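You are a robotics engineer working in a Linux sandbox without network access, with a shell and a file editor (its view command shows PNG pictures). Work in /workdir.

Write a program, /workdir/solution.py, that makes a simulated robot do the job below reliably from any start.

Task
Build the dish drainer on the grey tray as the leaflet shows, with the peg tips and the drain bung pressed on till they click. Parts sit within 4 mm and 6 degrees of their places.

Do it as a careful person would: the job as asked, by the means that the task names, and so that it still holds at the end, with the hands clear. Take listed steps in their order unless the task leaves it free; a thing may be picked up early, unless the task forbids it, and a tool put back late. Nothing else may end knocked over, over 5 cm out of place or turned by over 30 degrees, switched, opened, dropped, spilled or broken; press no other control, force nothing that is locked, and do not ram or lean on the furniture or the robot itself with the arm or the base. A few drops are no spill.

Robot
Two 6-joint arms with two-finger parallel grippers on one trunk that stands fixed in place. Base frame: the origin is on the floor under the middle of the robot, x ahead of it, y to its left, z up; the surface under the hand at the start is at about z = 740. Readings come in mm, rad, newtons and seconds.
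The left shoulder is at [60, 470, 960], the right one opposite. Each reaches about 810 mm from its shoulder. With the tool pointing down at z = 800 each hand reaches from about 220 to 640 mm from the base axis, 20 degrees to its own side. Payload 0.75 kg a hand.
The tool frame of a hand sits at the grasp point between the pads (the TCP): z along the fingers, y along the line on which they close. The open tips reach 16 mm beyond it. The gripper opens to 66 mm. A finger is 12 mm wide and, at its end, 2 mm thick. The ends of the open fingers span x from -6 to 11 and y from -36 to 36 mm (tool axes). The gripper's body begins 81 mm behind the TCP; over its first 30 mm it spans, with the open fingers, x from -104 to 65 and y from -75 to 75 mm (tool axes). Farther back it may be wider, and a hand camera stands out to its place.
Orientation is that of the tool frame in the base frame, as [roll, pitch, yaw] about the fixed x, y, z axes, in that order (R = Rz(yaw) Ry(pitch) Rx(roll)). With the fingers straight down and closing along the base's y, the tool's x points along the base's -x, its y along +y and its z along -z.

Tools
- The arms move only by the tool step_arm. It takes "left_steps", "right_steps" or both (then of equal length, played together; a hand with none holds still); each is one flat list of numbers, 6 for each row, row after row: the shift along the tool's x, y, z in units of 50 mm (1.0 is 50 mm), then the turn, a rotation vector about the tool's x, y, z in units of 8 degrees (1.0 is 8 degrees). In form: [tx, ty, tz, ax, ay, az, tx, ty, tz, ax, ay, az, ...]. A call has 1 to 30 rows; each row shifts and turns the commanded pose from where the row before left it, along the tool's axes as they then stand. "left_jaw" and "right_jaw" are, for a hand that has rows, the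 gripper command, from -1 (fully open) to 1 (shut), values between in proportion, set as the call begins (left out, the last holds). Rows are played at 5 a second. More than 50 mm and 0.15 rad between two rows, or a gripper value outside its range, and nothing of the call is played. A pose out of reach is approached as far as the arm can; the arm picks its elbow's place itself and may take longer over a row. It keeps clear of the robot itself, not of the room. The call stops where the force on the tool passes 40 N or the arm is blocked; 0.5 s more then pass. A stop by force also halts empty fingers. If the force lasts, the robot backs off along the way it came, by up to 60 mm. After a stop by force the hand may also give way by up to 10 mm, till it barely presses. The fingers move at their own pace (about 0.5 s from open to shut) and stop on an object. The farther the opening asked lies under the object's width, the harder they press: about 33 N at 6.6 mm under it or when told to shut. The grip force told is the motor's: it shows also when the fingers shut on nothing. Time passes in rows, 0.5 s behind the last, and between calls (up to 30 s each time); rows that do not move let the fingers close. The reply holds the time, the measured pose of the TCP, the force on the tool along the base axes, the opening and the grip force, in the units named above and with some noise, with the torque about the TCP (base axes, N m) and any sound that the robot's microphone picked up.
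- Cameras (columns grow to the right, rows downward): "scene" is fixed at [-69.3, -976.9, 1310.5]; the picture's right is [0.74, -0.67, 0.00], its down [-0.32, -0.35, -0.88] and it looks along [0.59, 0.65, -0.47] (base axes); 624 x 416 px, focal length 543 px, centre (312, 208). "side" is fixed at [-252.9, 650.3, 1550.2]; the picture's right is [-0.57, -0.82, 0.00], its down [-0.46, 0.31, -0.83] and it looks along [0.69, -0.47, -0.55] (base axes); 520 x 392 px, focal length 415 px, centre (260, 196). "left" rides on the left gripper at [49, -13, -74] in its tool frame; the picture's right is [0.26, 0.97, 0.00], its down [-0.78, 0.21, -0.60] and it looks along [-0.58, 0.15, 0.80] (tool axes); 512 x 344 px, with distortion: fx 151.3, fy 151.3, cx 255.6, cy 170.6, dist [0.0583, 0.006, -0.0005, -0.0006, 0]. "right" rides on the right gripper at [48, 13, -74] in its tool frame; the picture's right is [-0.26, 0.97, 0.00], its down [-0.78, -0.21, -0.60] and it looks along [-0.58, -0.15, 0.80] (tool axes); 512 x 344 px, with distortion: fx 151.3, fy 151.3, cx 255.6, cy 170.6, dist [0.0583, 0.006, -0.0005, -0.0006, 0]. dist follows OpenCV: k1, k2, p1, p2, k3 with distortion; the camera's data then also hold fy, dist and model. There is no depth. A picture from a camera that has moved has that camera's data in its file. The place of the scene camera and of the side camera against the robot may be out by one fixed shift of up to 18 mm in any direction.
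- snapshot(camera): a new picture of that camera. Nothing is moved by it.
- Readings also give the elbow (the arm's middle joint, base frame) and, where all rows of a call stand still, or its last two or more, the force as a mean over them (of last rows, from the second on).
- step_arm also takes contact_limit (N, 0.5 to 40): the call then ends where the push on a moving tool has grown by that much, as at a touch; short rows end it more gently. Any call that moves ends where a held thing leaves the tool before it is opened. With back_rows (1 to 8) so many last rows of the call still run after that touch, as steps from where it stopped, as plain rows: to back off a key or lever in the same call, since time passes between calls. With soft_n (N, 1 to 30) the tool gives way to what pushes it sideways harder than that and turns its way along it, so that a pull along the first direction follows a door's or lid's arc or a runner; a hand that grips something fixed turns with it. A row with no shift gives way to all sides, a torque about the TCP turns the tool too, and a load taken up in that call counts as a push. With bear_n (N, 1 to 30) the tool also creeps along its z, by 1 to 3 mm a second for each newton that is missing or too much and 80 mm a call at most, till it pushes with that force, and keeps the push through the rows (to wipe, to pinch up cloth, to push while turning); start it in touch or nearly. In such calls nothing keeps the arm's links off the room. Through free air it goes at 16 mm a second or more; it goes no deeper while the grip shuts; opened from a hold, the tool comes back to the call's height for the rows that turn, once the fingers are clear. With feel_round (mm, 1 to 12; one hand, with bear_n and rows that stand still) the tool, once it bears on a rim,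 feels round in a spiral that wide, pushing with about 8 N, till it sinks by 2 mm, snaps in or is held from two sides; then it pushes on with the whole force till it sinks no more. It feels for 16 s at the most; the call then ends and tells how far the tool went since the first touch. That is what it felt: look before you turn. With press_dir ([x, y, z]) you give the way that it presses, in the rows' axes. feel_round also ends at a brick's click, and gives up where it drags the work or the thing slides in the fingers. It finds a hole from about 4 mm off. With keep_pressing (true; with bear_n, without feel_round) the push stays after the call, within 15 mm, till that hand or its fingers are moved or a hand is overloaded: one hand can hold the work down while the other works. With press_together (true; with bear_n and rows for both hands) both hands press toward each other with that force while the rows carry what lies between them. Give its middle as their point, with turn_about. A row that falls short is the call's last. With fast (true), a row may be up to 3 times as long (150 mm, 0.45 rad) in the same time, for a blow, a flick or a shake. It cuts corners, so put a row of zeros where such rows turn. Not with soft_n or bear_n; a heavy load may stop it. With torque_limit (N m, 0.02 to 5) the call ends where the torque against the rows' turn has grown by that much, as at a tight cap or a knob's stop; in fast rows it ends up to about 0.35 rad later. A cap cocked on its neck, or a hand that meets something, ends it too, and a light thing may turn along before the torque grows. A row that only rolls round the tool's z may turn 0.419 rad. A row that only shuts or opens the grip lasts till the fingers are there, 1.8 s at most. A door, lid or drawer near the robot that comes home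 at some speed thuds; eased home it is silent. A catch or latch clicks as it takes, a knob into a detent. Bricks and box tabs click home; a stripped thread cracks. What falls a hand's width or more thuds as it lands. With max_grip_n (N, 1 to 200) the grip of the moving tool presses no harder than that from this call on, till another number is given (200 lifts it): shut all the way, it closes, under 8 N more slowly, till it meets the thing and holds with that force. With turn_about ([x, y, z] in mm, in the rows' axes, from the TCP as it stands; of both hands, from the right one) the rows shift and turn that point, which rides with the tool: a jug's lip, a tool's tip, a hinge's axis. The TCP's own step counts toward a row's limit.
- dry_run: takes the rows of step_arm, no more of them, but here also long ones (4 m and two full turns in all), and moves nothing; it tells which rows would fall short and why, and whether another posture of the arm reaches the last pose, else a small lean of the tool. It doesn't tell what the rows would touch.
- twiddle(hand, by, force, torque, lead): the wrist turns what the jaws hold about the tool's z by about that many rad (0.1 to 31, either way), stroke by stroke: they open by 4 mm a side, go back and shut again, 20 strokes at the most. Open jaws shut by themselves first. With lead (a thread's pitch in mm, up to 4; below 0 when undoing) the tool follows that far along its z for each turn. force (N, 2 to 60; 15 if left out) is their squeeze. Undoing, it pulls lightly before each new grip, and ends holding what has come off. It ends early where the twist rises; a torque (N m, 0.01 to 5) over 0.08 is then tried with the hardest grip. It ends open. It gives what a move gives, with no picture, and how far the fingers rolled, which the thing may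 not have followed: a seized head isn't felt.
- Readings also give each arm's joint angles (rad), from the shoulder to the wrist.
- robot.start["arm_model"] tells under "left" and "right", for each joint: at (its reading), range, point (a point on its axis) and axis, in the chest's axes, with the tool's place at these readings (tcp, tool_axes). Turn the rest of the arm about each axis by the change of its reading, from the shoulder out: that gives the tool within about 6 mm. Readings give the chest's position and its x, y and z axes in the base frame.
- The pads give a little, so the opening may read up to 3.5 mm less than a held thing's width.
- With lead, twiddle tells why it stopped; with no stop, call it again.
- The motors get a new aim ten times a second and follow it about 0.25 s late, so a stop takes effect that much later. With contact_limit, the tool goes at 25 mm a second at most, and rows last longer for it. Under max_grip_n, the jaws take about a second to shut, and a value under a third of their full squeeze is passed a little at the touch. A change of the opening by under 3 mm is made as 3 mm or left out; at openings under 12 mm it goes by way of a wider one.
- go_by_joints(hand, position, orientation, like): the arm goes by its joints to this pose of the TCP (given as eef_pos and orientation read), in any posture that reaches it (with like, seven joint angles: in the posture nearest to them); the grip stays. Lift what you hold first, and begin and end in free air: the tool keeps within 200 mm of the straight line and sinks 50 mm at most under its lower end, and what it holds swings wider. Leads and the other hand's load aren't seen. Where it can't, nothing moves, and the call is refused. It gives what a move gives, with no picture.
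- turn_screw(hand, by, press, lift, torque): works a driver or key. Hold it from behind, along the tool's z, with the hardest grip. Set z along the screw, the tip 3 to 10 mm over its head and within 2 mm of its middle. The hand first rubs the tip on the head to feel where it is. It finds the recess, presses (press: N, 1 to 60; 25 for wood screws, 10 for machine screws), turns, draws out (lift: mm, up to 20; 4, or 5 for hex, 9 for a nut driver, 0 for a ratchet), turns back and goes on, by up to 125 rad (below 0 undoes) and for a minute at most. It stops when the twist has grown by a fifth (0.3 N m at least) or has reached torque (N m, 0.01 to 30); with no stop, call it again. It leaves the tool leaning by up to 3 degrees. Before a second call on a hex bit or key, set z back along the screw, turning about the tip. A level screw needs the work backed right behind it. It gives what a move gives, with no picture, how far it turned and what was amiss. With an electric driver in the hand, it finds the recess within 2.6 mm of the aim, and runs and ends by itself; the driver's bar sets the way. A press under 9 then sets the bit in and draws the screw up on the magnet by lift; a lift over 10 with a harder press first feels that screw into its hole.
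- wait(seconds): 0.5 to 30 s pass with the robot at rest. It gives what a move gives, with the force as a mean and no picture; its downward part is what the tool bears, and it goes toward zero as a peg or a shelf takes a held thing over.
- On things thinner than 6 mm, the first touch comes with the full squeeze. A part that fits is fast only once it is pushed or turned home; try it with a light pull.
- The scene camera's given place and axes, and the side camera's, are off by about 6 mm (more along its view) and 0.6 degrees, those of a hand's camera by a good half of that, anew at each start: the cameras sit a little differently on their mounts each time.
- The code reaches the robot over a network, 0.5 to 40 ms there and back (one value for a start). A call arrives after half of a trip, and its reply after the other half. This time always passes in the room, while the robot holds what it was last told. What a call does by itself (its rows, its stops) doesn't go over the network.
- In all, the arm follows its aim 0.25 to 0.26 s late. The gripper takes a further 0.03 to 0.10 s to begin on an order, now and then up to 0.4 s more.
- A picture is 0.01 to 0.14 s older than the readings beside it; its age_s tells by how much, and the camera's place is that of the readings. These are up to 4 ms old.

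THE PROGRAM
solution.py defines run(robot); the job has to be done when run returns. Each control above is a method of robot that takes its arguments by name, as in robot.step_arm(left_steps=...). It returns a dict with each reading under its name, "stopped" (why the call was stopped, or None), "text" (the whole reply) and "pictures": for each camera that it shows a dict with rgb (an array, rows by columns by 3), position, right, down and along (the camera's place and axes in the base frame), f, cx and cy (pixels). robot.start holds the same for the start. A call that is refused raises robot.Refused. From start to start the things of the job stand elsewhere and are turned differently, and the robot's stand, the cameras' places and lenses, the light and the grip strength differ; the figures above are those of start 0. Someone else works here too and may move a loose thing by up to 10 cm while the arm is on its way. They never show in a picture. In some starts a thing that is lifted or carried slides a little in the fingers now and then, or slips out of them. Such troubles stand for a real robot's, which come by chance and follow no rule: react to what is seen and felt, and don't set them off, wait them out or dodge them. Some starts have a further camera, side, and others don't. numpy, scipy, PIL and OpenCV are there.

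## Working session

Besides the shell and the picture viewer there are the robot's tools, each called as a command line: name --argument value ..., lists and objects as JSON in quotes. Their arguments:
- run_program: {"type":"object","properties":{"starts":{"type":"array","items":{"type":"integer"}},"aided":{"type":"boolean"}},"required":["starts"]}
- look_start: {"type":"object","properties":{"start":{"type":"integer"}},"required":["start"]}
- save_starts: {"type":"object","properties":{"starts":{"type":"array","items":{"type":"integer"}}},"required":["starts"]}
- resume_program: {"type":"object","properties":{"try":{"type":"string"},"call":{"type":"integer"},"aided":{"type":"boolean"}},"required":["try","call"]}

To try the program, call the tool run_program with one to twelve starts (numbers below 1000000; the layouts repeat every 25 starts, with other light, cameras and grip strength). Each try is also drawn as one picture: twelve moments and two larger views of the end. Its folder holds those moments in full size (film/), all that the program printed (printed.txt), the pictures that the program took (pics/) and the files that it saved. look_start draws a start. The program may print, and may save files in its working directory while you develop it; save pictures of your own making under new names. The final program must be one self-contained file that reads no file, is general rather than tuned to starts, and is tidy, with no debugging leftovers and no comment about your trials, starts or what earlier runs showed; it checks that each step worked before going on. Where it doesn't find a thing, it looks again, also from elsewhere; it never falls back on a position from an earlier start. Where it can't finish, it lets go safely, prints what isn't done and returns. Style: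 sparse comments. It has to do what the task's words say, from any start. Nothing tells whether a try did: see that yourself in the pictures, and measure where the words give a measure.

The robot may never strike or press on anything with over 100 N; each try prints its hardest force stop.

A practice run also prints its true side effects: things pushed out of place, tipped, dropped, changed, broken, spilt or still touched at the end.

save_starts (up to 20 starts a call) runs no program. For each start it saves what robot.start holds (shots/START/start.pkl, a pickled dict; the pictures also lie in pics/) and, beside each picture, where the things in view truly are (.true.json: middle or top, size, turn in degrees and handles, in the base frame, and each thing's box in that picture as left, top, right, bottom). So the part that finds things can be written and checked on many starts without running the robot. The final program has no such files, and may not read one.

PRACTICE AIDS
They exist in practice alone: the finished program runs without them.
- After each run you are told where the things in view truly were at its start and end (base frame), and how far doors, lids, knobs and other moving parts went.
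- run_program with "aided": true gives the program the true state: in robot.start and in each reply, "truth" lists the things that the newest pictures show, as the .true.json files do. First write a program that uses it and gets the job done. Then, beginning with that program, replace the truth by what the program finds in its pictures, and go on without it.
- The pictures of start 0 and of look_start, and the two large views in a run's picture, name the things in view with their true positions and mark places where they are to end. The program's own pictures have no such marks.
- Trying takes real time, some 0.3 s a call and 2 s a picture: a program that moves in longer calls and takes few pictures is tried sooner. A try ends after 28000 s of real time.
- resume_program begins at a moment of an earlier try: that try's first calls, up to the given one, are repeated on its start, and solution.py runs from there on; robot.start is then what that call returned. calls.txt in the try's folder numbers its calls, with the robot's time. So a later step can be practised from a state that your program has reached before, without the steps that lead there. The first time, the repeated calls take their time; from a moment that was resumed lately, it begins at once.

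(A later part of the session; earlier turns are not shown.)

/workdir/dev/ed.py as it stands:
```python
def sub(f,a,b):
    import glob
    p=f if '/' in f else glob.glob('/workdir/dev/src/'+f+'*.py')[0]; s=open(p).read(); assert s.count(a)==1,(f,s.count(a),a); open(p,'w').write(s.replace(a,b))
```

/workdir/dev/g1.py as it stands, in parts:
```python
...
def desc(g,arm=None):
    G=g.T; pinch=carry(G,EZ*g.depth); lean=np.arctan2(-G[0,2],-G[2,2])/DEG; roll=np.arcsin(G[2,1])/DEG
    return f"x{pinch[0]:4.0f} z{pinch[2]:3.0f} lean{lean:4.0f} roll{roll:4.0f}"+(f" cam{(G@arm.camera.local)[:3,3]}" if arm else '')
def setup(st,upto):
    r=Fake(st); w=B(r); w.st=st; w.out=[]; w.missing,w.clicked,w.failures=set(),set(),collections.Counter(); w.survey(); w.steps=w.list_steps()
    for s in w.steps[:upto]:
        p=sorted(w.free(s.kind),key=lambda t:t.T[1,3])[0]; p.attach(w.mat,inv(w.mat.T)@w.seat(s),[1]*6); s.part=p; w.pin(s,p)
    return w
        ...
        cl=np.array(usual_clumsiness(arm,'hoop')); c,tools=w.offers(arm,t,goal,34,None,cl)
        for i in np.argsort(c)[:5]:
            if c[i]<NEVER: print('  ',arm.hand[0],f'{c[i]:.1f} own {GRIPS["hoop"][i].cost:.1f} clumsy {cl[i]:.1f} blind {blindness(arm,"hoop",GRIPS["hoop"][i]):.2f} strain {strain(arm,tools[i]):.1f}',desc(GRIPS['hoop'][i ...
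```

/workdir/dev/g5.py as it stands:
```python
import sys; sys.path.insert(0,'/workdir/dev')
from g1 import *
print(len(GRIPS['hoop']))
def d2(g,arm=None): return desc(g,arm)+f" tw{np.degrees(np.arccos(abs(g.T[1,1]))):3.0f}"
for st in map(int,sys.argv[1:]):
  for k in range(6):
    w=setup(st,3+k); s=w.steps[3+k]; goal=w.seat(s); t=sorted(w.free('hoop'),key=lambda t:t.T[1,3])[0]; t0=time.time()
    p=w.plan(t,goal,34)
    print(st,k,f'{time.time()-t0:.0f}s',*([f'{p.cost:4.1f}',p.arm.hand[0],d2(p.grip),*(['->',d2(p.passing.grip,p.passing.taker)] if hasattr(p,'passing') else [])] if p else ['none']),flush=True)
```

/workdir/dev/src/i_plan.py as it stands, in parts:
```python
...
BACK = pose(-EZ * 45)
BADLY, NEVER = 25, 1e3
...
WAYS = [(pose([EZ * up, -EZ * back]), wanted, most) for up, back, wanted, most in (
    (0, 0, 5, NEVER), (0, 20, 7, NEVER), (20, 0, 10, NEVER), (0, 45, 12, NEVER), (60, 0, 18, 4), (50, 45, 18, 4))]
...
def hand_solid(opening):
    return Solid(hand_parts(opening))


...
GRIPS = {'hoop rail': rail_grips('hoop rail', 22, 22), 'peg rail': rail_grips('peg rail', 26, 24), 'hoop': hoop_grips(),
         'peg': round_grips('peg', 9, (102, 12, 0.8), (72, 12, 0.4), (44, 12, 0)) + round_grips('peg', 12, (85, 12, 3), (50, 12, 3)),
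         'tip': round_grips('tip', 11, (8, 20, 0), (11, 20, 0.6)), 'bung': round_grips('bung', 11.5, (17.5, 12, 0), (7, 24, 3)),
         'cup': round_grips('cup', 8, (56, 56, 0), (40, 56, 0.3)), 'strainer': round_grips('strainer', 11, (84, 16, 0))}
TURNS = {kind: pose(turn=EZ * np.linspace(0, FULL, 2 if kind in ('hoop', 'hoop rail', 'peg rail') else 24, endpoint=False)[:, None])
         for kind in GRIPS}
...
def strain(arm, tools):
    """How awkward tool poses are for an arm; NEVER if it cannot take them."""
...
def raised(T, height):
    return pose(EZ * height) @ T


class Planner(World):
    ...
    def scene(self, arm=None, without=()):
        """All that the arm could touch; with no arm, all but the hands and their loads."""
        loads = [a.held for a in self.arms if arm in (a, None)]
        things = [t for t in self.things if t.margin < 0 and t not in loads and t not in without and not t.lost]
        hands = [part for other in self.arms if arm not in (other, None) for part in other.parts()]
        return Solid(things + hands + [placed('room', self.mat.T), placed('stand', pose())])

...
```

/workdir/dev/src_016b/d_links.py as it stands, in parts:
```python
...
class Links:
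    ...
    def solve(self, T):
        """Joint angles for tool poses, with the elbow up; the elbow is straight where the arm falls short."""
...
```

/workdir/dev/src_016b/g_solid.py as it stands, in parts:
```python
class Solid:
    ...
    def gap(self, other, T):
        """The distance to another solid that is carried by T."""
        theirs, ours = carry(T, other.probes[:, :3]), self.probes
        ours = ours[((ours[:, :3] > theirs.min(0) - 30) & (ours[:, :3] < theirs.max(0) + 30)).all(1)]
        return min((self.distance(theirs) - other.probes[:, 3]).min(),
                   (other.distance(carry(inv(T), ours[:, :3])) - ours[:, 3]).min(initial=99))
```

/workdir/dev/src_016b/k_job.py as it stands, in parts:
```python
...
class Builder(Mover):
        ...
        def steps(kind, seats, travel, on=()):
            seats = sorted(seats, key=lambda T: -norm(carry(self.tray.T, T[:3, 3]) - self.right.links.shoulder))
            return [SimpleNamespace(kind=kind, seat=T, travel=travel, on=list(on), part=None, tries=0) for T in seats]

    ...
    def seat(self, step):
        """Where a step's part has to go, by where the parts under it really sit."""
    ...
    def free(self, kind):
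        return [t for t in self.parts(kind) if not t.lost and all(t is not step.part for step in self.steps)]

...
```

```bash
cd /workdir; cat > dev/e_d.py <<'E'
from ed import sub
sub('i_', """[:min((giving < NEVER).sum(), 60)], np.argsort(taking)[:min((taking < NEVER).sum(), 60)]""", """[:min((giving < NEVER).sum(), 140)], np.argsort(taking)[:min((taking < NEVER).sum(), 60)]""")
sub('i_', """[:min((costs < NEVER).sum(), 1500)]""", """[:min((costs < NEVER).sum(), 3000)]""")
sub('i_', """(7, bar[2:], (-50, -30, 30, 50), (-15, 0)), (7, bends""", """(7, bar[::2] + bar[3:], (-50, -30, 30, 50), (-15, 0)), (7, bends""")
E
python dev/e_d.py; python dev/g5.py 1 13 19 > dev/g5a.txt & python dev/g5.py 18 0 23 > dev/g5b.txt; wait; cat dev/g5a.txt dev/g5b.txt
```

```text
440
1 0 5s 13.4 l x  41 z 81 lean  35 roll   0 tw  0 -> x   9 z 88 lean -26 roll  30 cam[-69. -16. 142.] tw 30
1 1 5s 14.2 l x   0 z 88 lean -30 roll   0 tw  0 -> x  48 z 56 lean  41 roll   0 cam[ 60.  22. 149.] tw 30
1 2 5s 13.3 l x  41 z 81 lean  35 roll   0 tw  0 -> x   9 z 88 lean -33 roll  50 cam[-69. -34. 133.] tw 50
1 3 6s 12.9 l x  41 z 81 lean  35 roll   0 tw  0 -> x   9 z 88 lean -33 roll  50 cam[-69. -34. 133.] tw 50
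1 4 6s 12.7 l x  41 z 81 lean  35 roll   0 tw  0 -> x   9 z 88 lean -33 roll  50 cam[-69. -34. 133.] tw 50
1 5 7s 10.9 l x -18 z 88 lean  -0 roll -60 tw 60 -> x  18 z 88 lean  -0 roll  30 cam[-32. -29. 165.] tw 30
13 0 5s 13.2 l x  41 z 81 lean  35 roll   0 tw  0 -> x   9 z 88 lean -26 roll  30 cam[-66. -16. 144.] tw 30
13 1 5s 13.8 l x  18 z 88 lean  53 roll -40 tw 40 -> x  18 z 88 lean  -0 roll -20 cam[-30.  41. 159.] tw 20
13 2 5s 12.8 l x  41 z 81 lean  35 roll   0 tw  0 -> x   9 z 88 lean -33 roll  50 cam[-66. -34. 135.] tw 50
13 3 5s 12.5 l x  41 z 81 lean  35 roll   0 tw  0 -> x   9 z 88 lean -33 roll  50 cam[-66. -34. 135.] tw 50
13 4 5s 12.4 l x  41 z 81 lean  35 roll   0 tw  0 -> x   9 z 88 lean -33 roll  50 cam[-66. -34. 135.] tw 50
13 5 5s 11.3 l x  48 z 56 lean  24 roll   0 tw 15 -> x   0 z 88 lean -19 roll  40 cam[-67. -31. 148.] tw 40
19 0 5s 10.3 l x -48 z 56 lean -56 roll   0 tw 30 -> x   9 z 88 lean  -9 roll -20 cam[-49.  37. 153.] tw 20
19 1 6s 11.5 l x  18 z 88 lean  53 roll -40 tw 40 -> x  18 z 88 lean  -0 roll -20 cam[-29.  39. 160.] tw 20
19 2 6s 12.0 l x   0 z 88 lean -32 roll  20 tw 20
19 3 5s  7.2 l x   0 z 88 lean -16 roll  20 tw 20
19 4 5s  3.6 l x   0 z 88 lean -16 roll  20 tw 20
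19 5 5s  2.9 l x   0 z 88 lean -16 roll  20 tw 20
440
18 0 5s  4.3 r x   0 z 88 lean -17 roll  30 tw 30
18 1 5s  5.1 r x   0 z 88 lean -19 roll  40 tw 40
18 2 5s  6.5 r x   0 z 88 lean -19 roll  40 tw 40
18 3 5s 10.4 l x  41 z 81 lean  35 roll   0 tw  0 -> x   0 z 88 lean -19 roll  40 cam[-67. -32. 147.] tw 40
18 4 5s 10.3 l x  41 z 81 lean  35 roll   0 tw  0 -> x   0 z 88 lean -19 roll  40 cam[-67. -32. 147.] tw 40
18 5 6s  9.8 l x  48 z 56 lean  24 roll   0 tw 15 -> x   0 z 88 lean -19 roll  40 cam[-67. -32. 147.] tw 40
0 0 5s  4.9 r x   0 z 88 lean -19 roll  40 tw 40
0 1 5s  5.4 r x   0 z 88 lean -19 roll  40 tw 40
0 2 5s  6.7 r x   0 z 88 lean -19 roll  40 tw 40
0 3 5s 10.6 l x  41 z 81 lean  35 roll   0 tw  0 -> x   0 z 88 lean -19 roll  40 cam[-67. -31. 148.] tw 40
0 4 4s 10.4 l x  41 z 81 lean  35 roll   0 tw  0 -> x   0 z 88 lean -19 roll  40 cam[-67. -31. 148.] tw 40
0 5 5s  9.8 l x  48 z 56 lean  24 roll   0 tw 15 -> x   0 z 88 lean -19 roll  40 cam[-67. -31. 148.] tw 40
23 0 4s 11.5 l x  41 z 81 lean  35 roll   0 tw  0 -> x   0 z 88 lean -19 roll  40 cam[-68. -34. 145.] tw 40
23 1 4s 10.8 l x  41 z 81 lean  35 roll   0 tw  0 -> x   0 z 88 lean -19 roll  40 cam[-68. -34. 145.] tw 40
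23 2 5s 10.6 l x  41 z 81 lean  35 roll   0 tw  0 -> x   0 z 88 lean -19 roll  40 cam[-68. -34. 145.] tw 40
23 3 5s 10.3 l x  48 z 56 lean  24 roll   0 tw 15 -> x   0 z 88 lean -19 roll  40 cam[-68. -34. 145.] tw 40
23 4 6s 10.7 l x  41 z 81 lean  35 roll   0 tw  0 -> x   0 z 88 lean -19 roll  40 cam[-68. -34. 145.] tw 40
23 5 5s 10.0 l x  48 z 56 lean  24 roll   0 tw 15 -> x   0 z 88 lean -19 roll  40 cam[-68. -34. 145.] tw 40
```

```bash
cd /workdir; cat >> dev/g1.py <<'E'
E
sed -i 's/np.argsort(c)\[:5\]/np.argsort(c)[:9 if arm is w.right else 1]/' dev/g1.py; python dev/g1.py 3 1 13
```

```text
layout 1 tray [ 476. -207.  750.] -10 seat [ 419. -225.  755.] hoop [539. 152. 754.]
   r 1.1 own 0.8 clumsy 0.2 blind 0.93 strain 0.1 x   9 z 88 lean  -9 roll -20 cam[-52.  37. 152.]
   r 1.9 own 1.3 clumsy 0.3 blind 1.10 strain 0.1 x   9 z 88 lean  -9 roll  30 cam[-52. -26. 158.]
   r 2.0 own 1.3 clumsy 0.7 blind 0.79 strain 0.0 x  18 z 88 lean  -0 roll -20 cam[-32.  40. 160.]
   r 2.1 own 1.3 clumsy 0.7 blind 0.94 strain 0.1 x  18 z 88 lean  -9 roll -20 cam[-43.  37. 152.]
   r 2.9 own 1.8 clumsy 0.8 blind 0.75 strain 0.1 x  18 z 88 lean  -9 roll  30 cam[-43. -26. 158.]
   r 3.0 own 1.3 clumsy 1.0 blind 1.06 strain 0.1 x   9 z 88 lean -17 roll  30 cam[-60. -22. 151.]
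   r 3.1 own 1.7 clumsy 0.7 blind 1.33 strain 0.1 x  18 z 88 lean  -0 roll  30 cam[-32. -29. 165.]
   r 3.1 own 0.4 clumsy 2.1 blind 1.59 strain 0.2 x   0 z 88 lean -16 roll -20 cam[-69.  34. 145.]
   r 3.6 own 0.8 clumsy 2.7 blind 1.26 strain 0.1 x   9 z 88 lean  -9 roll  20 cam[-52. -13. 161.]
layout 13 tray [ 440. -194.  750.] 1 seat [ 387. -223.  755.] hoop [556. 167. 754.]
   l 18.3 own 3.0 clumsy 9.5 blind 1.32 strain 5.8 x  48 z 56 lean  44 roll   0 cam[ 72.  -6. 147.]
   r 1.2 own 0.8 clumsy 0.2 blind 0.89 strain 0.2 x   9 z 88 lean  -9 roll -20 cam[-49.  39. 152.]
   r 2.0 own 0.4 clumsy 1.4 blind 1.48 strain 0.2 x   0 z 88 lean -16 roll -20 cam[-67.  36. 145.]
   r 2.0 own 1.3 clumsy 0.7 blind 0.83 strain 0.0 x  18 z 88 lean  -0 roll -20 cam[-30.  41. 159.]
   r 2.2 own 1.3 clumsy 0.6 blind 1.33 strain 0.1 x   9 z 88 lean  -9 roll  30 cam[-49. -24. 159.]
   r 3.1 own 1.8 clumsy 1.0 blind 0.80 strain 0.1 x  18 z 88 lean  -9 roll  30 cam[-40. -24. 159.]
   r 3.2 own 1.3 clumsy 1.2 blind 0.96 strain 0.1 x   9 z 88 lean -17 roll  30 cam[-58. -20. 152.]
   r 3.2 own 0.8 clumsy 1.9 blind 1.52 strain 0.1 x   0 z 88 lean -17 roll  30 cam[-67. -20. 152.]
   r 4.2 own 1.8 clumsy 1.7 blind 0.87 strain 0.1 x  18 z 88 lean -17 roll  30 cam[-49. -20. 152.]
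   r 4.3 own 0.1 clumsy 4.1 blind 1.65 strain 0.1 x   0 z 88 lean -15 roll   0 cam[-67.  14. 154.]
```

```bash
cd /workdir; cat > dev/g8.py <<'E'
import sys; sys.path.insert(0,'/workdir/dev')
from g1 import *
np.set_printoptions(precision=2)
G=GRIPS['hoop']
for st,k in((1,0),(1,3),(13,3)):
  w=setup(st,3+k); s=w.steps[3+k]; goal=w.seat(s); t=sorted(w.free('hoop'),key=lambda t:t.T[1,3])[0]; sc=w.scene(without=[t])
  for g in G:
    if desc(g) in('x   0 z 88 lean -19 roll  40','x   9 z 88 lean -33 roll  50'):
        for T in goal@TURNS['hoop']@g.T: print(st,k,desc(g),T[:3,2],[round(float(strain(w.right,x)),1) for x in(T,T@BACK,raised(T,34))],w.right.links.solve(T),[round(float(sc.gap(hand_solid(19),way[0]@T@way[1]))) for way,_,_ in WAYS])
print(w.right.links.low,w.right.links.high)
E
python dev/g8.py
```

```text
1 0 x   0 z 88 lean -19 roll  40 [-0.57  0.36 -0.74] [1000.0, 1000.0, 1000.0] [ 0.26  1.15  0.53  0.56  1.95 -0.96] [51, 65, 71, 65, 99, 87]
1 0 x   0 z 88 lean -19 roll  40 [ 0.57 -0.36 -0.74] [1000.0, 1000.0, 1000.0] [ 0.72  0.59  1.62 -0.93  0.94 -3.14] [51, 65, 71, 82, 99, 99]
1 0 x   9 z 88 lean -33 roll  50 [-0.63  0.51 -0.59] [1000.0, 1000.0, 1000.0] [ 0.22  1.31  0.31  0.8   2.06 -0.8 ] [49, 43, 58, 36, 75, 58]
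1 0 x   9 z 88 lean -33 roll  50 [ 0.63 -0.51 -0.59] [3.6, 5.1, 1000.0] [ 0.78  0.66  1.61 -1.12  1.1  -2.9 ] [48, 60, 68, 75, 99, 99]
1 3 x   0 z 88 lean -19 roll  40 [-0.57  0.36 -0.74] [0.1, 0.1, 0.1] [ 0.34  0.73  1.36  0.56  1.56 -1.11] [-3, 4, 13, 13, 45, 55]
1 3 x   0 z 88 lean -19 roll  40 [ 0.57 -0.36 -0.74] [3.9, 7.1, 1000.0] [ 0.92  0.45  1.88 -0.93  0.99 -2.91] [13, 21, 19, 47, 50, 72]
1 3 x   9 z 88 lean -33 roll  50 [-0.63  0.51 -0.59] [0.3, 0.4, 0.1] [ 0.29  0.81  1.32  0.73  1.64 -1.11] [-8, -2, 7, 7, 38, 48]
1 3 x   9 z 88 lean -33 roll  50 [ 0.63 -0.51 -0.59] [0.7, 0.9, 1.1] [ 0.98  0.54  1.85 -1.06  1.18 -2.71] [11, 31, 19, 48, 46, 70]
13 3 x   0 z 88 lean -19 roll  40 [-0.63  0.25 -0.74] [0.1, 0.2, 0.1] [ 0.4   0.7   1.41  0.49  1.6  -1.22] [-3, 4, 13, 13, 45, 55]
13 3 x   0 z 88 lean -19 roll  40 [ 0.63 -0.25 -0.74] [2.6, 6.7, 1000.0] [ 0.98  0.35  2.07 -1.04  0.87 -2.88] [13, 30, 19, 47, 50, 72]
13 3 x   9 z 88 lean -33 roll  50 [-0.71  0.38 -0.59] [0.2, 0.4, 0.2] [ 0.36  0.79  1.36  0.65  1.7  -1.2 ] [-8, -2, 7, 7, 38, 48]
13 3 x   9 z 88 lean -33 roll  50 [ 0.71 -0.38 -0.59] [0.6, 0.7, 0.9] [ 1.05  0.45  2.05 -1.17  1.06 -2.65] [11, 31, 19, 38, 46, 64]
[-3.05 -1.82  0.03 -1.9   0.12 -3.05] [3.05 1.22 2.7  1.9  2.2  3.05]
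```

```bash
cd /workdir; wc -l dev/src/*.py; cat dev/src/k_job.py
```

```text
    84 dev/src/a_math.py
   241 dev/src/b_shapes.py
   383 dev/src/c_vision.py
    80 dev/src/d_links.py
   100 dev/src/e_find.py
   174 dev/src/f_arm.py
    31 dev/src/g_solid.py
   195 dev/src/h_world.py
   325 dev/src/i_plan.py
   226 dev/src/j_moves.py
   448 dev/src/k_job.py
  2287 total
FLOOR = 5.0
FEELERS = np.array([(0, 0), (0, 0)] + [(np.cos(k * FULL / 6), np.sin(k * FULL / 6)) for k in (0, 3, 1, 4, 5, 2)])
DEPTHS = np.array([2.5, 5.5, 9, 14, 20, 28, 38, 48, 58])
TRIES = 10


class Fitting:
    """Lowers what an arm holds into a seat, which it enters by the given travel."""

    def __init__(self, world, arm, seat, travel, on=()):
        self.world, self.arm, self.thing, self.seat, self.travel, self.clicks = world, arm, arm.held, seat, travel, world.clicks
        self.snaps, self.viewer, self.pegs = self.thing.kind in SNAPPING and travel > 0, None, [t for t in on if t.kind == 'peg']
        self.turn = inv(seat()) @ world.offers(arm, self.thing, seat(), travel + 12, [present_grip(arm)])[1][0] @ self.thing.local

    def tool(self, height, aside=(0, 0), lean=(0, 0, 0)):
        """The tool's pose that has the thing's foot so far over its seat."""
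        T = pose((*aside, height)) @ self.seat() @ self.turn
        T = spin(lean, T[:3, 3]) @ T @ inv(self.thing.local)
        if strain(self.arm, T) >= NEVER and self.miss()[2] > self.travel:
            raise Setback(f'the {self.thing.kind} is held badly')
        return T

    def miss(self):
        return self.thing.T[:3, 3] - self.seat()[:3, 3]

    def engaged(self):
        """If the thing has got far enough into the seat."""
        return self.miss()[2] < (0.86 * self.travel if self.snaps else np.clip(self.travel - 6, 6, 11))

    def watch(self):
        world = self.world
        self.thing.loosen(CREEP / 4)
        world.watch(self.arm, *[world.tray] * (self.travel > 0), self.thing)
        if self.viewer:
            world.look(self.viewer, world.tray, self.thing)
        for peg in self.pegs:
            if world.amiss(peg, 0.38, 18):
                peg.lost = True
                raise Setback('the peg is not where it was')
        if self.travel and slippage(self.arm) >= BADLY:
            raise Setback(f'the {self.thing.kind} is held badly')

    def jostled(self):
        """Enters in the map that a touch may have shifted the thing and what it touched."""
        self.thing.loosen(CREEP)
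        self.world.tray.loosen([0.5, 0.5, 0, 0, 0, 0.003])
        for peg in self.pegs:
            peg.loosen([0, 0, 0, 0.015, 0.015, 0])

    def hover(self, aside, lean=(0, 0, 0)):
        """Comes to rest just over the seat's mouth."""
        self.arm.settle(self.tool(self.travel + 5, aside, lean), EZ * 6)
        self.watch()
        for _ in range(4):
            self.arm.settle(self.tool(self.travel + 2.5 + 6 * norm(lean), aside, lean), EZ * 6)
            if norm(self.miss()[:2] - aside) < (0.45 if self.travel else 3):
                break
        self.world.trace('near', aside, self.miss(), quality([self.thing]))

    def sink(self, depths, aside, lean=(0, 0, 0), slack=2.2):
        """Goes down by steps till the thing stays behind."""
        for height in self.travel - depths:
            before = self.miss()[2]
            if height < before - 0.5:
                self.world.checked(self.arm, self.arm.advance(self.tool(height, aside, lean)))
                self.world.trace('down', height, self.miss(), self.arm.force, self.arm.width)
                if self.miss()[2] > max(height + slack, min(self.travel - 1.5, before - 1)):
                    break

    def hook(self, number):
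        """Dips the edge of a leaning foot into the hole, draws it against the hole's wall and rights it there."""
        arm, travel, scene, hand = self.arm, self.travel, self.world.scene(self.arm), hand_solid(self.arm.grip.opening)
        ways = about(2, np.arange(8) * FULL / 8)[:, :3, 0]
        tools = [spin(np.cross(EZ, way) * 10 * DEG, self.seat()[:3, 3] + EZ * travel) @ self.tool(travel) for way in ways]
        costs = np.array([strain(arm, T) + crowding(scene.gap(hand, T) - 4) for T in tools])
        way = ways[np.argmin(costs + min(number, 2) * self.world.random.random(8))]
        lean, short = np.cross(EZ, way) * 10 * DEG, -2.3 * way[:2]
        self.world.glide(arm, self.tool(travel + 11, short, lean))
        self.hover(short, lean)
        self.sink(np.array([0.5, 2, 3.5]), short, lean, 1.2)
        touch, mouth, shares = self.miss()[2], self.thing.T[:3, 3], np.r_[np.linspace(0, 1, 8), 1]
        for poses, drags in (([self.tool(touch - 1.5 * s, short * (1 - s), lean) for s in shares], shares),
                             ([self.tool(touch - 1.5 - 4 * s, (0, 0), lean * (1 - s)) for s in shares], 1 - shares ** 2)):
            self.world.checked(arm, arm.bear_along(poses, np.outer(drags[1:], 2.4 * way) - 1.5 * EZ, mouth))
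        arm.turning = np.sign(arm.links.solve(self.tool(travel - 8)) - arm.links.solve(self.tool(travel - 4)))

    def lower(self):
        """Tries gently, and a little aside each time, till the thing is in."""
        world, travel = self.world, self.travel
        world.come_over(self.arm, self.tool(travel + 12))
        world.travel(self.arm, self.tool(travel + 12))
        self.thing.loosen(CREEP)
        if self.snaps:
            self.viewer = world.call_viewer(self.arm)
        self.watch()
        if self.snaps:
            self.arm.anchor(self.tool(travel + 8))
            world.jaws(self.arm, 0)
            self.thing.loosen([0.5, 0.2, 1, 0.01, 0.02, 0.01])
        bearing = np.arctan2(*(self.arm.camera.T - self.thing.T)[1::-1, 3]) + 0.5 * self.arm.misses
        asides = (1.6 + 1.1 * (self.arm.misses % 2)) * FEELERS[:None if travel else 2] @ about(2, bearing)[:2, :2].T
        self.arm.misses += 1
        for number, aside in enumerate(asides):
            if number == 2 and not self.viewer:
                world.glide(self.arm, self.tool(travel + 12), 5)
                self.viewer = world.call_viewer(self.arm)
                self.thing.loosen(np.divide(SLIDE, 3) * bool(self.viewer))
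                self.watch()
            if self.thing.kind == 'peg':
                self.hook(number)
                aside = (0, 0)
            else:
                self.hover(aside)
            self.sink(np.r_[DEPTHS[DEPTHS < travel - 2], travel + 0.5], aside)
            self.jostled()
            if self.engaged() and (self.press() if self.snaps else not travel or self.stands()):
                return
            if self.miss()[2] < travel - 4:
                world.glide(self.arm, self.tool(travel + 6), 5)
        raise Setback(f'the {self.thing.kind} did not go in')

    def stands(self):
        """Looks if the thing is really in, and has not given way in the fingers instead."""
        world, thing, before = self.world, self.thing, quality([self.thing])
        world.look(self.arm, world.tray, thing)
        shift, turn = offset(self.seat() @ nearest_turn(thing, self.seat()) @ pose(thing.shape.middle), thing.T @ pose(thing.shape.middle))
        world.trace('seated', thing.kind, self.miss(), before, quality([thing]), shift, turn / DEG)
        return not world.amiss(thing, 0.55 * before) and self.engaged() and norm(shift[:2]) < 3.5 and norm(turn) < 6 * DEG

    def press(self):
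        """Presses straight down, harder and harder, unless the thing only stands on the rim; tells if it clicked."""
        world, arm, T, drift = self.world, self.arm, self.tool(0), np.zeros(3)
        for force in range(6, 31, 4):
            reply = arm.advance(pose(-drift) @ raised(T, arm.T[2, 3] - T[2, 3] - 1), arm.push_for(-EZ * force, self.thing.T[:3, 3]))
            drift += (arm.T - T)[:3, 3] * [0.6, 0.6, 0]
            world.trace('push', force, arm.T[:3, 3] - T[:3, 3], arm.force, arm.width, reply['text'])
            if world.clicks > self.clicks or not -4 < self.miss()[2] < 7.5:
                break
        arm.anchor(raised(T, self.miss()[2]))
        self.jostled()
        if world.clicks == self.clicks and force > 6:
            world.glide(arm, self.tool(self.travel + 12), 5)
            self.thing.loosen(SLIDE)
            raise Setback(f'the {self.thing.kind} did not click')
        return world.clicks > self.clicks


class Builder(Mover):
    """The steps of the leaflet."""

    def trace(self, *words):
        pass

    def list_steps(self):
        """Each step has a kind of part, its seat on the tray, how far it goes in, and the steps that it rests on."""
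        def steps(kind, seats, travel, on=()):
            seats = sorted(seats, key=lambda T: -norm(carry(self.tray.T, T[:3, 3]) - self.right.links.shoulder))
            return [SimpleNamespace(kind=kind, seat=T, travel=travel, on=list(on), part=None, tries=0) for T in seats]

        rails = steps('hoop rail', [pose((D.hx, y, FLOOR)) for y in (D.hy0, D.hy1)], 17)
        peg_rail = steps('peg rail', [pose((0, D.py, FLOOR))], 17)
        hoops = steps('hoop', [pose((D.hx + x, -28, FLOOR), EZ * np.pi / 2) for x in range(-85, 86, 34)], 22, rails)
        pegs = steps('peg', [pose((x, D.py, FLOOR)) for x in (-85, 0, 85)], 24, peg_rail)
        tips = [steps('tip', [raised(peg.seat, 106.5)], 11.5, [peg])[0] for peg in pegs]
        bung = steps('bung', [pose((D.boss_x, D.boss_y, FLOOR))], 8.3)
        cup = steps('cup', [pose((D.ring_x, D.ring_y, FLOOR))], 13)
        return rails + peg_rail + hoops + pegs + tips + bung + cup + steps('strainer', [raised(cup[0].seat, 4)], 68, cup)

    def seat(self, step):
        """Where a step's part has to go, by where the parts under it really sit."""
        T = self.tray.T @ step.seat
        moves = [under.part.T @ inv(self.tray.T @ under.seat @ nearest_turn(under.part, self.tray.T @ under.seat)) for under in step.on]
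        if step.kind == 'hoop':
            feet = [carry(move, carry(self.tray.T, np.array([step.seat[0, 3], under.seat[1, 3], 25])))
                    for move, under in zip(moves, step.on)]
            across = unit((feet[0] - feet[1]) * [1, 1, 0])
            return from_axes(np.r_[np.mean(feet, 0)[:2], T[2, 3]], across * np.sign(across @ T[:3, 0]),
                             np.cross(EZ, across) * np.sign(across @ T[:3, 0]), EZ)
        mouth = T[:3, 3] + EZ * step.travel
        return pose(carry(moves[0], mouth) - mouth) @ T if moves else T

    def sits(self, step, part):
        """If the part is in its place."""
        T = self.seat(step) @ nearest_turn(part, self.seat(step))
        shift = middle(part) - carry(T, part.shape.middle)
        axes = [2] if len(TURNS[part.kind]) > 2 else [0, 2]
        return norm(shift) < 4 and all(part.T[:3, i] @ T[:3, i] > np.cos(6 * DEG) for i in axes)

    def pin(self, step, part):
        """Enters in the map that the part is in the step's seat, with the play that it has there."""
        T, parent = self.seat(step), step.on[0].part if len(step.on) == 1 else self.tray
        local = inv(parent.T) @ T @ nearest_turn(part, T)
        tilt = 0.002 if 'rail' in part.kind else 0.025 if part.kind in ('hoop', 'peg') else 0.012
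        part.attach(parent, local, [0.3, 0.3, 0.8 if part.kind in SNAPPING else 0.2, tilt, tilt, 0.003], local[:3, 3])

    def watch(self, arm, *unsure):
        """Looks, and gives up the attempt if something is not where the map has it."""
        self.look(arm, *unsure)
        for thing in unsure:
            thing.lost = thing.parent not in self.arms and self.amiss(thing, 0.55)
        for thing in self.sought() + [t for t in unsure if t.lost]:
            raise Setback(f'the {thing.kind} is not where it was')

    def sought(self):
        """The lost things, the biggest first; low ones wait till the hands are empty, since a load blocks the view."""
        lost = [t for t in self.things if t.lost and t not in self.missing]
        busy = any(arm.held for arm in self.arms)
        return sorted((t for t in lost if not (busy and t.kind in SNAPPING)), key=lambda t: -t.shape.size)

    def come_over(self, arm, T, opening=None):
        """Stops well above a pose, to see that the way down is free."""
        self.make_room(arm, T[:3, 3])
        if norm(arm.T[:3, 3] - T[:3, 3]) > 70:
            above = arm.links.tool(arm.nearest(raised(T, 55)))
            if strain(arm, above) < NEVER and self.scene(arm).gap(loaded(arm, opening or arm.width), above) > 8:
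                self.travel(arm, above, opening)
                self.watch(arm, *filter(None, [arm.held]))

    def close_on(self, arm, thing, grip, relative):
        """Brings the open hand from close by to its pose relative to the thing, and shuts it."""
        for _ in range(2):
            self.watch(arm, thing)
            shift, _ = offset(arm.T, thing.T @ relative @ BACK)
            if norm(shift) < 4:
                break
            self.glide(arm, thing.T @ relative @ BACK)
        self.glide(arm, thing.T @ relative @ pose(-EZ * 12))
        self.look(arm, thing)
        arm.settle(thing.T @ relative, -arm.T[:3, 2] * 10)
        if norm(offset(arm.T, thing.T @ relative)[0]) > 1.5:
            arm.settle(thing.T @ relative, -arm.T[:3, 2] * 6)
        arm.anchor(thing.T @ relative)
        self.jaws(arm, 0, SQUEEZE.get(thing.kind, 200))
        if not 0.4 * grip.width < arm.width < grip.width + 4:
            self.jaws(arm, grip.opening)
            thing.lost, thing.level = thing.parent not in self.arms, 1
            raise Setback(f'the grip missed the {thing.kind}')

    def fetch(self, thing, plan):
        arm, relative = plan.arm, inv(thing.T) @ plan.tool
        self.worn[arm, id(plan.grip)] += 1
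        self.come_over(arm, thing.T @ relative @ BACK, plan.grip.opening)
        self.travel(arm, thing.T @ relative @ BACK, plan.grip.opening)
        thing.loosen([1, 1, 0.5, 0.005, 0.005, 0.01])
        self.close_on(arm, thing, plan.grip, relative)
        T, under = arm.T, self.family([self.tray]) if self.over_tray(middle(thing)) else []
        self.take_up(arm, thing, plan.grip)
        self.glide(arm, raised(T, 32), 8)
        self.look(arm, thing)
        if any(t.lost for t in under):
            self.glide(arm, T, 5)
            self.release(arm)
            raise Setback(f'the {thing.kind} is caught')

    def hand_over(self, thing, plan):
        giver, taker, passing = plan.arm, plan.passing.taker, plan.passing
        relative = nearest_turn(thing, giver.T @ inv(plan.grip.T)).T @ plan.grip.T @ inv(passing.giving) @ passing.taking
        self.worn[taker, id(passing.grip)] += 1.5
        self.make_room(giver, passing.giving[:3, 3])
        self.travel(giver, passing.giving)
        thing.loosen(CREEP)
        self.look(giver, thing)
        if self.whim and thing.kind == 'hoop' and self.call_viewer(giver):
            self.look(taker, thing)
        self.travel(taker, thing.T @ relative @ BACK, passing.grip.opening)
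        giver.anchor()
        self.close_on(taker, thing, passing.grip, relative)
        self.jaws(giver, plan.grip.opening)
        giver.held = None
        self.take_up(taker, thing, passing.grip)
        self.glide(giver, giver.T @ BACK)
        self.look(taker, thing)
        self.park(giver)

    def release(self, arm):
        self.jaws(arm, arm.grip.opening)
        self.let_go(arm)

    def lay_down(self, arm, T, rest):
        """Lets go of what the hand holds at a pose, from which it comes to rest in another."""
        thing = arm.held
        Fitting(self, arm, lambda: T, 0).lower()
        self.release(arm)
        thing.local = inv(self.mat.T) @ rest @ inv(T) @ thing.T
        self.glide(arm, arm.T @ BACK)
        self.watch(arm, thing)

    def unload(self, arm):
        """Lays what the hand holds on a free spot of the mat, turned as it is."""
        thing, body = arm.held, loaded(arm, arm.grip.opening)
        spots, room = self.spots(thing)
        self.back_off(arm)
        for spot in spots[np.argsort(norm(spots - middle(thing)) - 10 * room.clip(max=30))[:40]]:
            T = pose(spot - middle(thing)) @ arm.T
            T = raised(T, spot[2] + 3 - (carry(T, body.probes[:, :3])[:, 2] - body.probes[:, 3]).min())
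            if max(strain(arm, T), strain(arm, raised(T, 40))) < NEVER and self.scene(arm).gap(body, T) > 2:
                self.make_room(arm, spot)
                self.travel(arm, raised(T, 40))
                self.glide(arm, T, 6)
                self.release(arm)
                thing.lost = True
                return self.glide(arm, raised(arm.T, 40))
        raise Setback(f'no room to lay the {thing.kind} down')

    def fit_in(self, arm, thing, step):
        fitting = Fitting(self, arm, lambda: self.seat(step), step.travel, [under.part for under in step.on])
        fitting.lower()
        if fitting.snaps:
            self.clicked.add(thing)
        short = fitting.miss()[2] > 3.5
        self.release(arm)
        self.pin(step, thing)
        self.tray.loosen([0.5, 0.5, 0, 0, 0, 0.003])
        self.glide(arm, arm.T @ BACK)
        self.look(arm, self.tray)
        self.trace('released', step.kind, thing.T[:3, 3] - self.seat(step)[:3, 3], quality([thing]), thing.shown, thing in self.clicked)
        if not fitting.snaps and (short or self.amiss(thing, 0.55) or not self.sits(step, thing)):
            self.recheck(step, thing)

    def recheck(self, step, part):
        """Looks from two more sides if a part is in its seat; if not, it is lost."""
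        part.lost = True
        views = self.views_of(middle(part), 45 + 0.45 * part.shape.size, 2, self.tray)
        self.pin(step, part)
        results = []
        for view in views:
            self.refit(view, part, [1, 1, 1, 0.04, 0.04, 0.01])
            results.append(copy.copy(part))
        part.lost = quality(results) < 0.5 or not self.sits(step, part)
        self.trace('rechecked', step.kind, part.T[:3, 3] - self.seat(step)[:3, 3], quality(results), len(views))

    def free(self, kind):
        return [t for t in self.parts(kind) if not t.lost and all(t is not step.part for step in self.steps)]

    def attempt(self, step):
        """Gets a part to the step's seat, by as many stages as it takes."""
        for arm in self.arms:
            if arm.held and arm.held.kind != step.kind:
                self.unload(arm)
        free = [arm.held for arm in self.arms if arm.held] or sorted(self.free(step.kind), key=lambda t: (
            not self.sits(step, t), t.parent is self.holder, self.failures[t], t.T[1, 3]))
        for _ in range(6):
            thing, plan = next(((t, plan) for t in free for plan in [self.plan(t, self.seat(step), step.travel + 12)] if plan), (None, None))
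            if plan is None:
                self.missing -= set(self.parts(step.kind))
                for t in free:
                    if t.parent in self.arms:
                        self.unload(t.parent)
                    t.lost = True
                raise Setback(f'no {step.kind} can be brought there')
            free = [thing]
            self.failures[thing] += 1
            self.trace('plan', step.kind, plan)
            if plan.arm.held is not thing:
                self.fetch(thing, plan)
            if hasattr(plan, 'passing'):
                self.hand_over(thing, plan)
            elif hasattr(plan, 'stop'):
                self.lay_down(plan.arm, plan.stop, plan.rest)
            else:
                return self.fit_in(plan.arm, thing, step)

    def recover(self):
        """Finds what was lost. Less is asked of a thing that shows poorly in this light."""
        for thing in self.sought():
            before = middle(thing)
            if not self.locate(thing):
                self.missing.add(thing)
            if thing.lost or norm(middle(thing) - before) < 3:
                thing.level = max(0.85 * thing.level, 0.6)

    def review(self):
        """Notes which steps are done, and returns those that are not."""
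        for step in self.steps:
            if step.part and (step.part.lost or step.part.parent in [self.mat, *self.arms]):
                step.part = None
            for part in self.free(step.kind) if not step.part and all(under.part for under in step.on) else ():
                if part.parent not in self.arms and self.sits(step, part) and (part in self.clicked or step.kind not in SNAPPING):
                    step.part = part
                    if part.parent is self.mat:
                        self.pin(step, part)
        return [step for step in self.steps if not step.part]

    def inspect(self):
        """Looks the drainer over once more; a part that does not show in its place is sought."""
        results = {step.part: [] for step in self.steps}

        def look():
            self.look(self.right, self.tray)
            for part in results:
                results[part].append(copy.copy(part))

        point = middle(self.tray) + EZ * 60
        bearing = np.arctan2(*(point - self.right.links.shoulder)[1::-1]) / DEG
        self.tour(self.right, [hand_pose(point, bearing + turn, 22, bearing + turn) @ pose((-28, 0, -150)) for turn in (-40, 0, 40)], look)
        self.trace('inspected', [round(quality(shots), 2) for shots in results.values()])
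        for step in self.steps:
            shots = results[step.part]
            if step.part not in self.clicked and quality(shots) < 0.45 and sum(shot.shown for shot in shots) > 25:
                self.recheck(step, step.part)

    def build(self):
        """Does the steps in their order, each till it is done or has failed too often."""
        self.missing, self.clicked, self.failures, self.steps = set(), set(), collections.Counter(), []
        self.survey()
        self.recover()
        self.steps, inspected, shaken = self.list_steps(), False, False
        self.trace('surveyed')
        for _ in range(TRIES * len(self.steps)):
            try:
                for arm in self.arms if shaken else ():
                    self.back_off(arm)
                shaken = False
                self.recover()
                pending = self.review()
                if pending and pending[0].tries < TRIES:
                    self.whim, inspected = min(pending[0].tries, 3), False
                    if not pending[0].tries:
                        self.worn.clear()
                    pending[0].tries += 1
                    if self.tray.lost:
                        self.missing.discard(self.tray)
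                    else:
                        self.attempt(pending[0])
                elif pending or inspected:
                    break
                else:
                    self.inspect()
                    inspected = True
            except (Setback, self.robot.Refused) as setback:
                self.trace('setback', str(setback))
                shaken = True

    def finish(self):
        """Frees the hands and takes them away."""
        for arm in self.arms:
            for action in (self.back_off, self.unload, self.unload, self.park, self.back_off, self.park):
                if arm.held or action != self.unload:
                    with contextlib.suppress(Setback, self.robot.Refused):
                        action(arm)


def run(robot):
    builder = Builder(robot)
    builder.build()
    builder.finish()
    pending = builder.review()
    print('Not done: ' + ', '.join(step.kind for step in pending) if pending else 'The drainer is built.')
```

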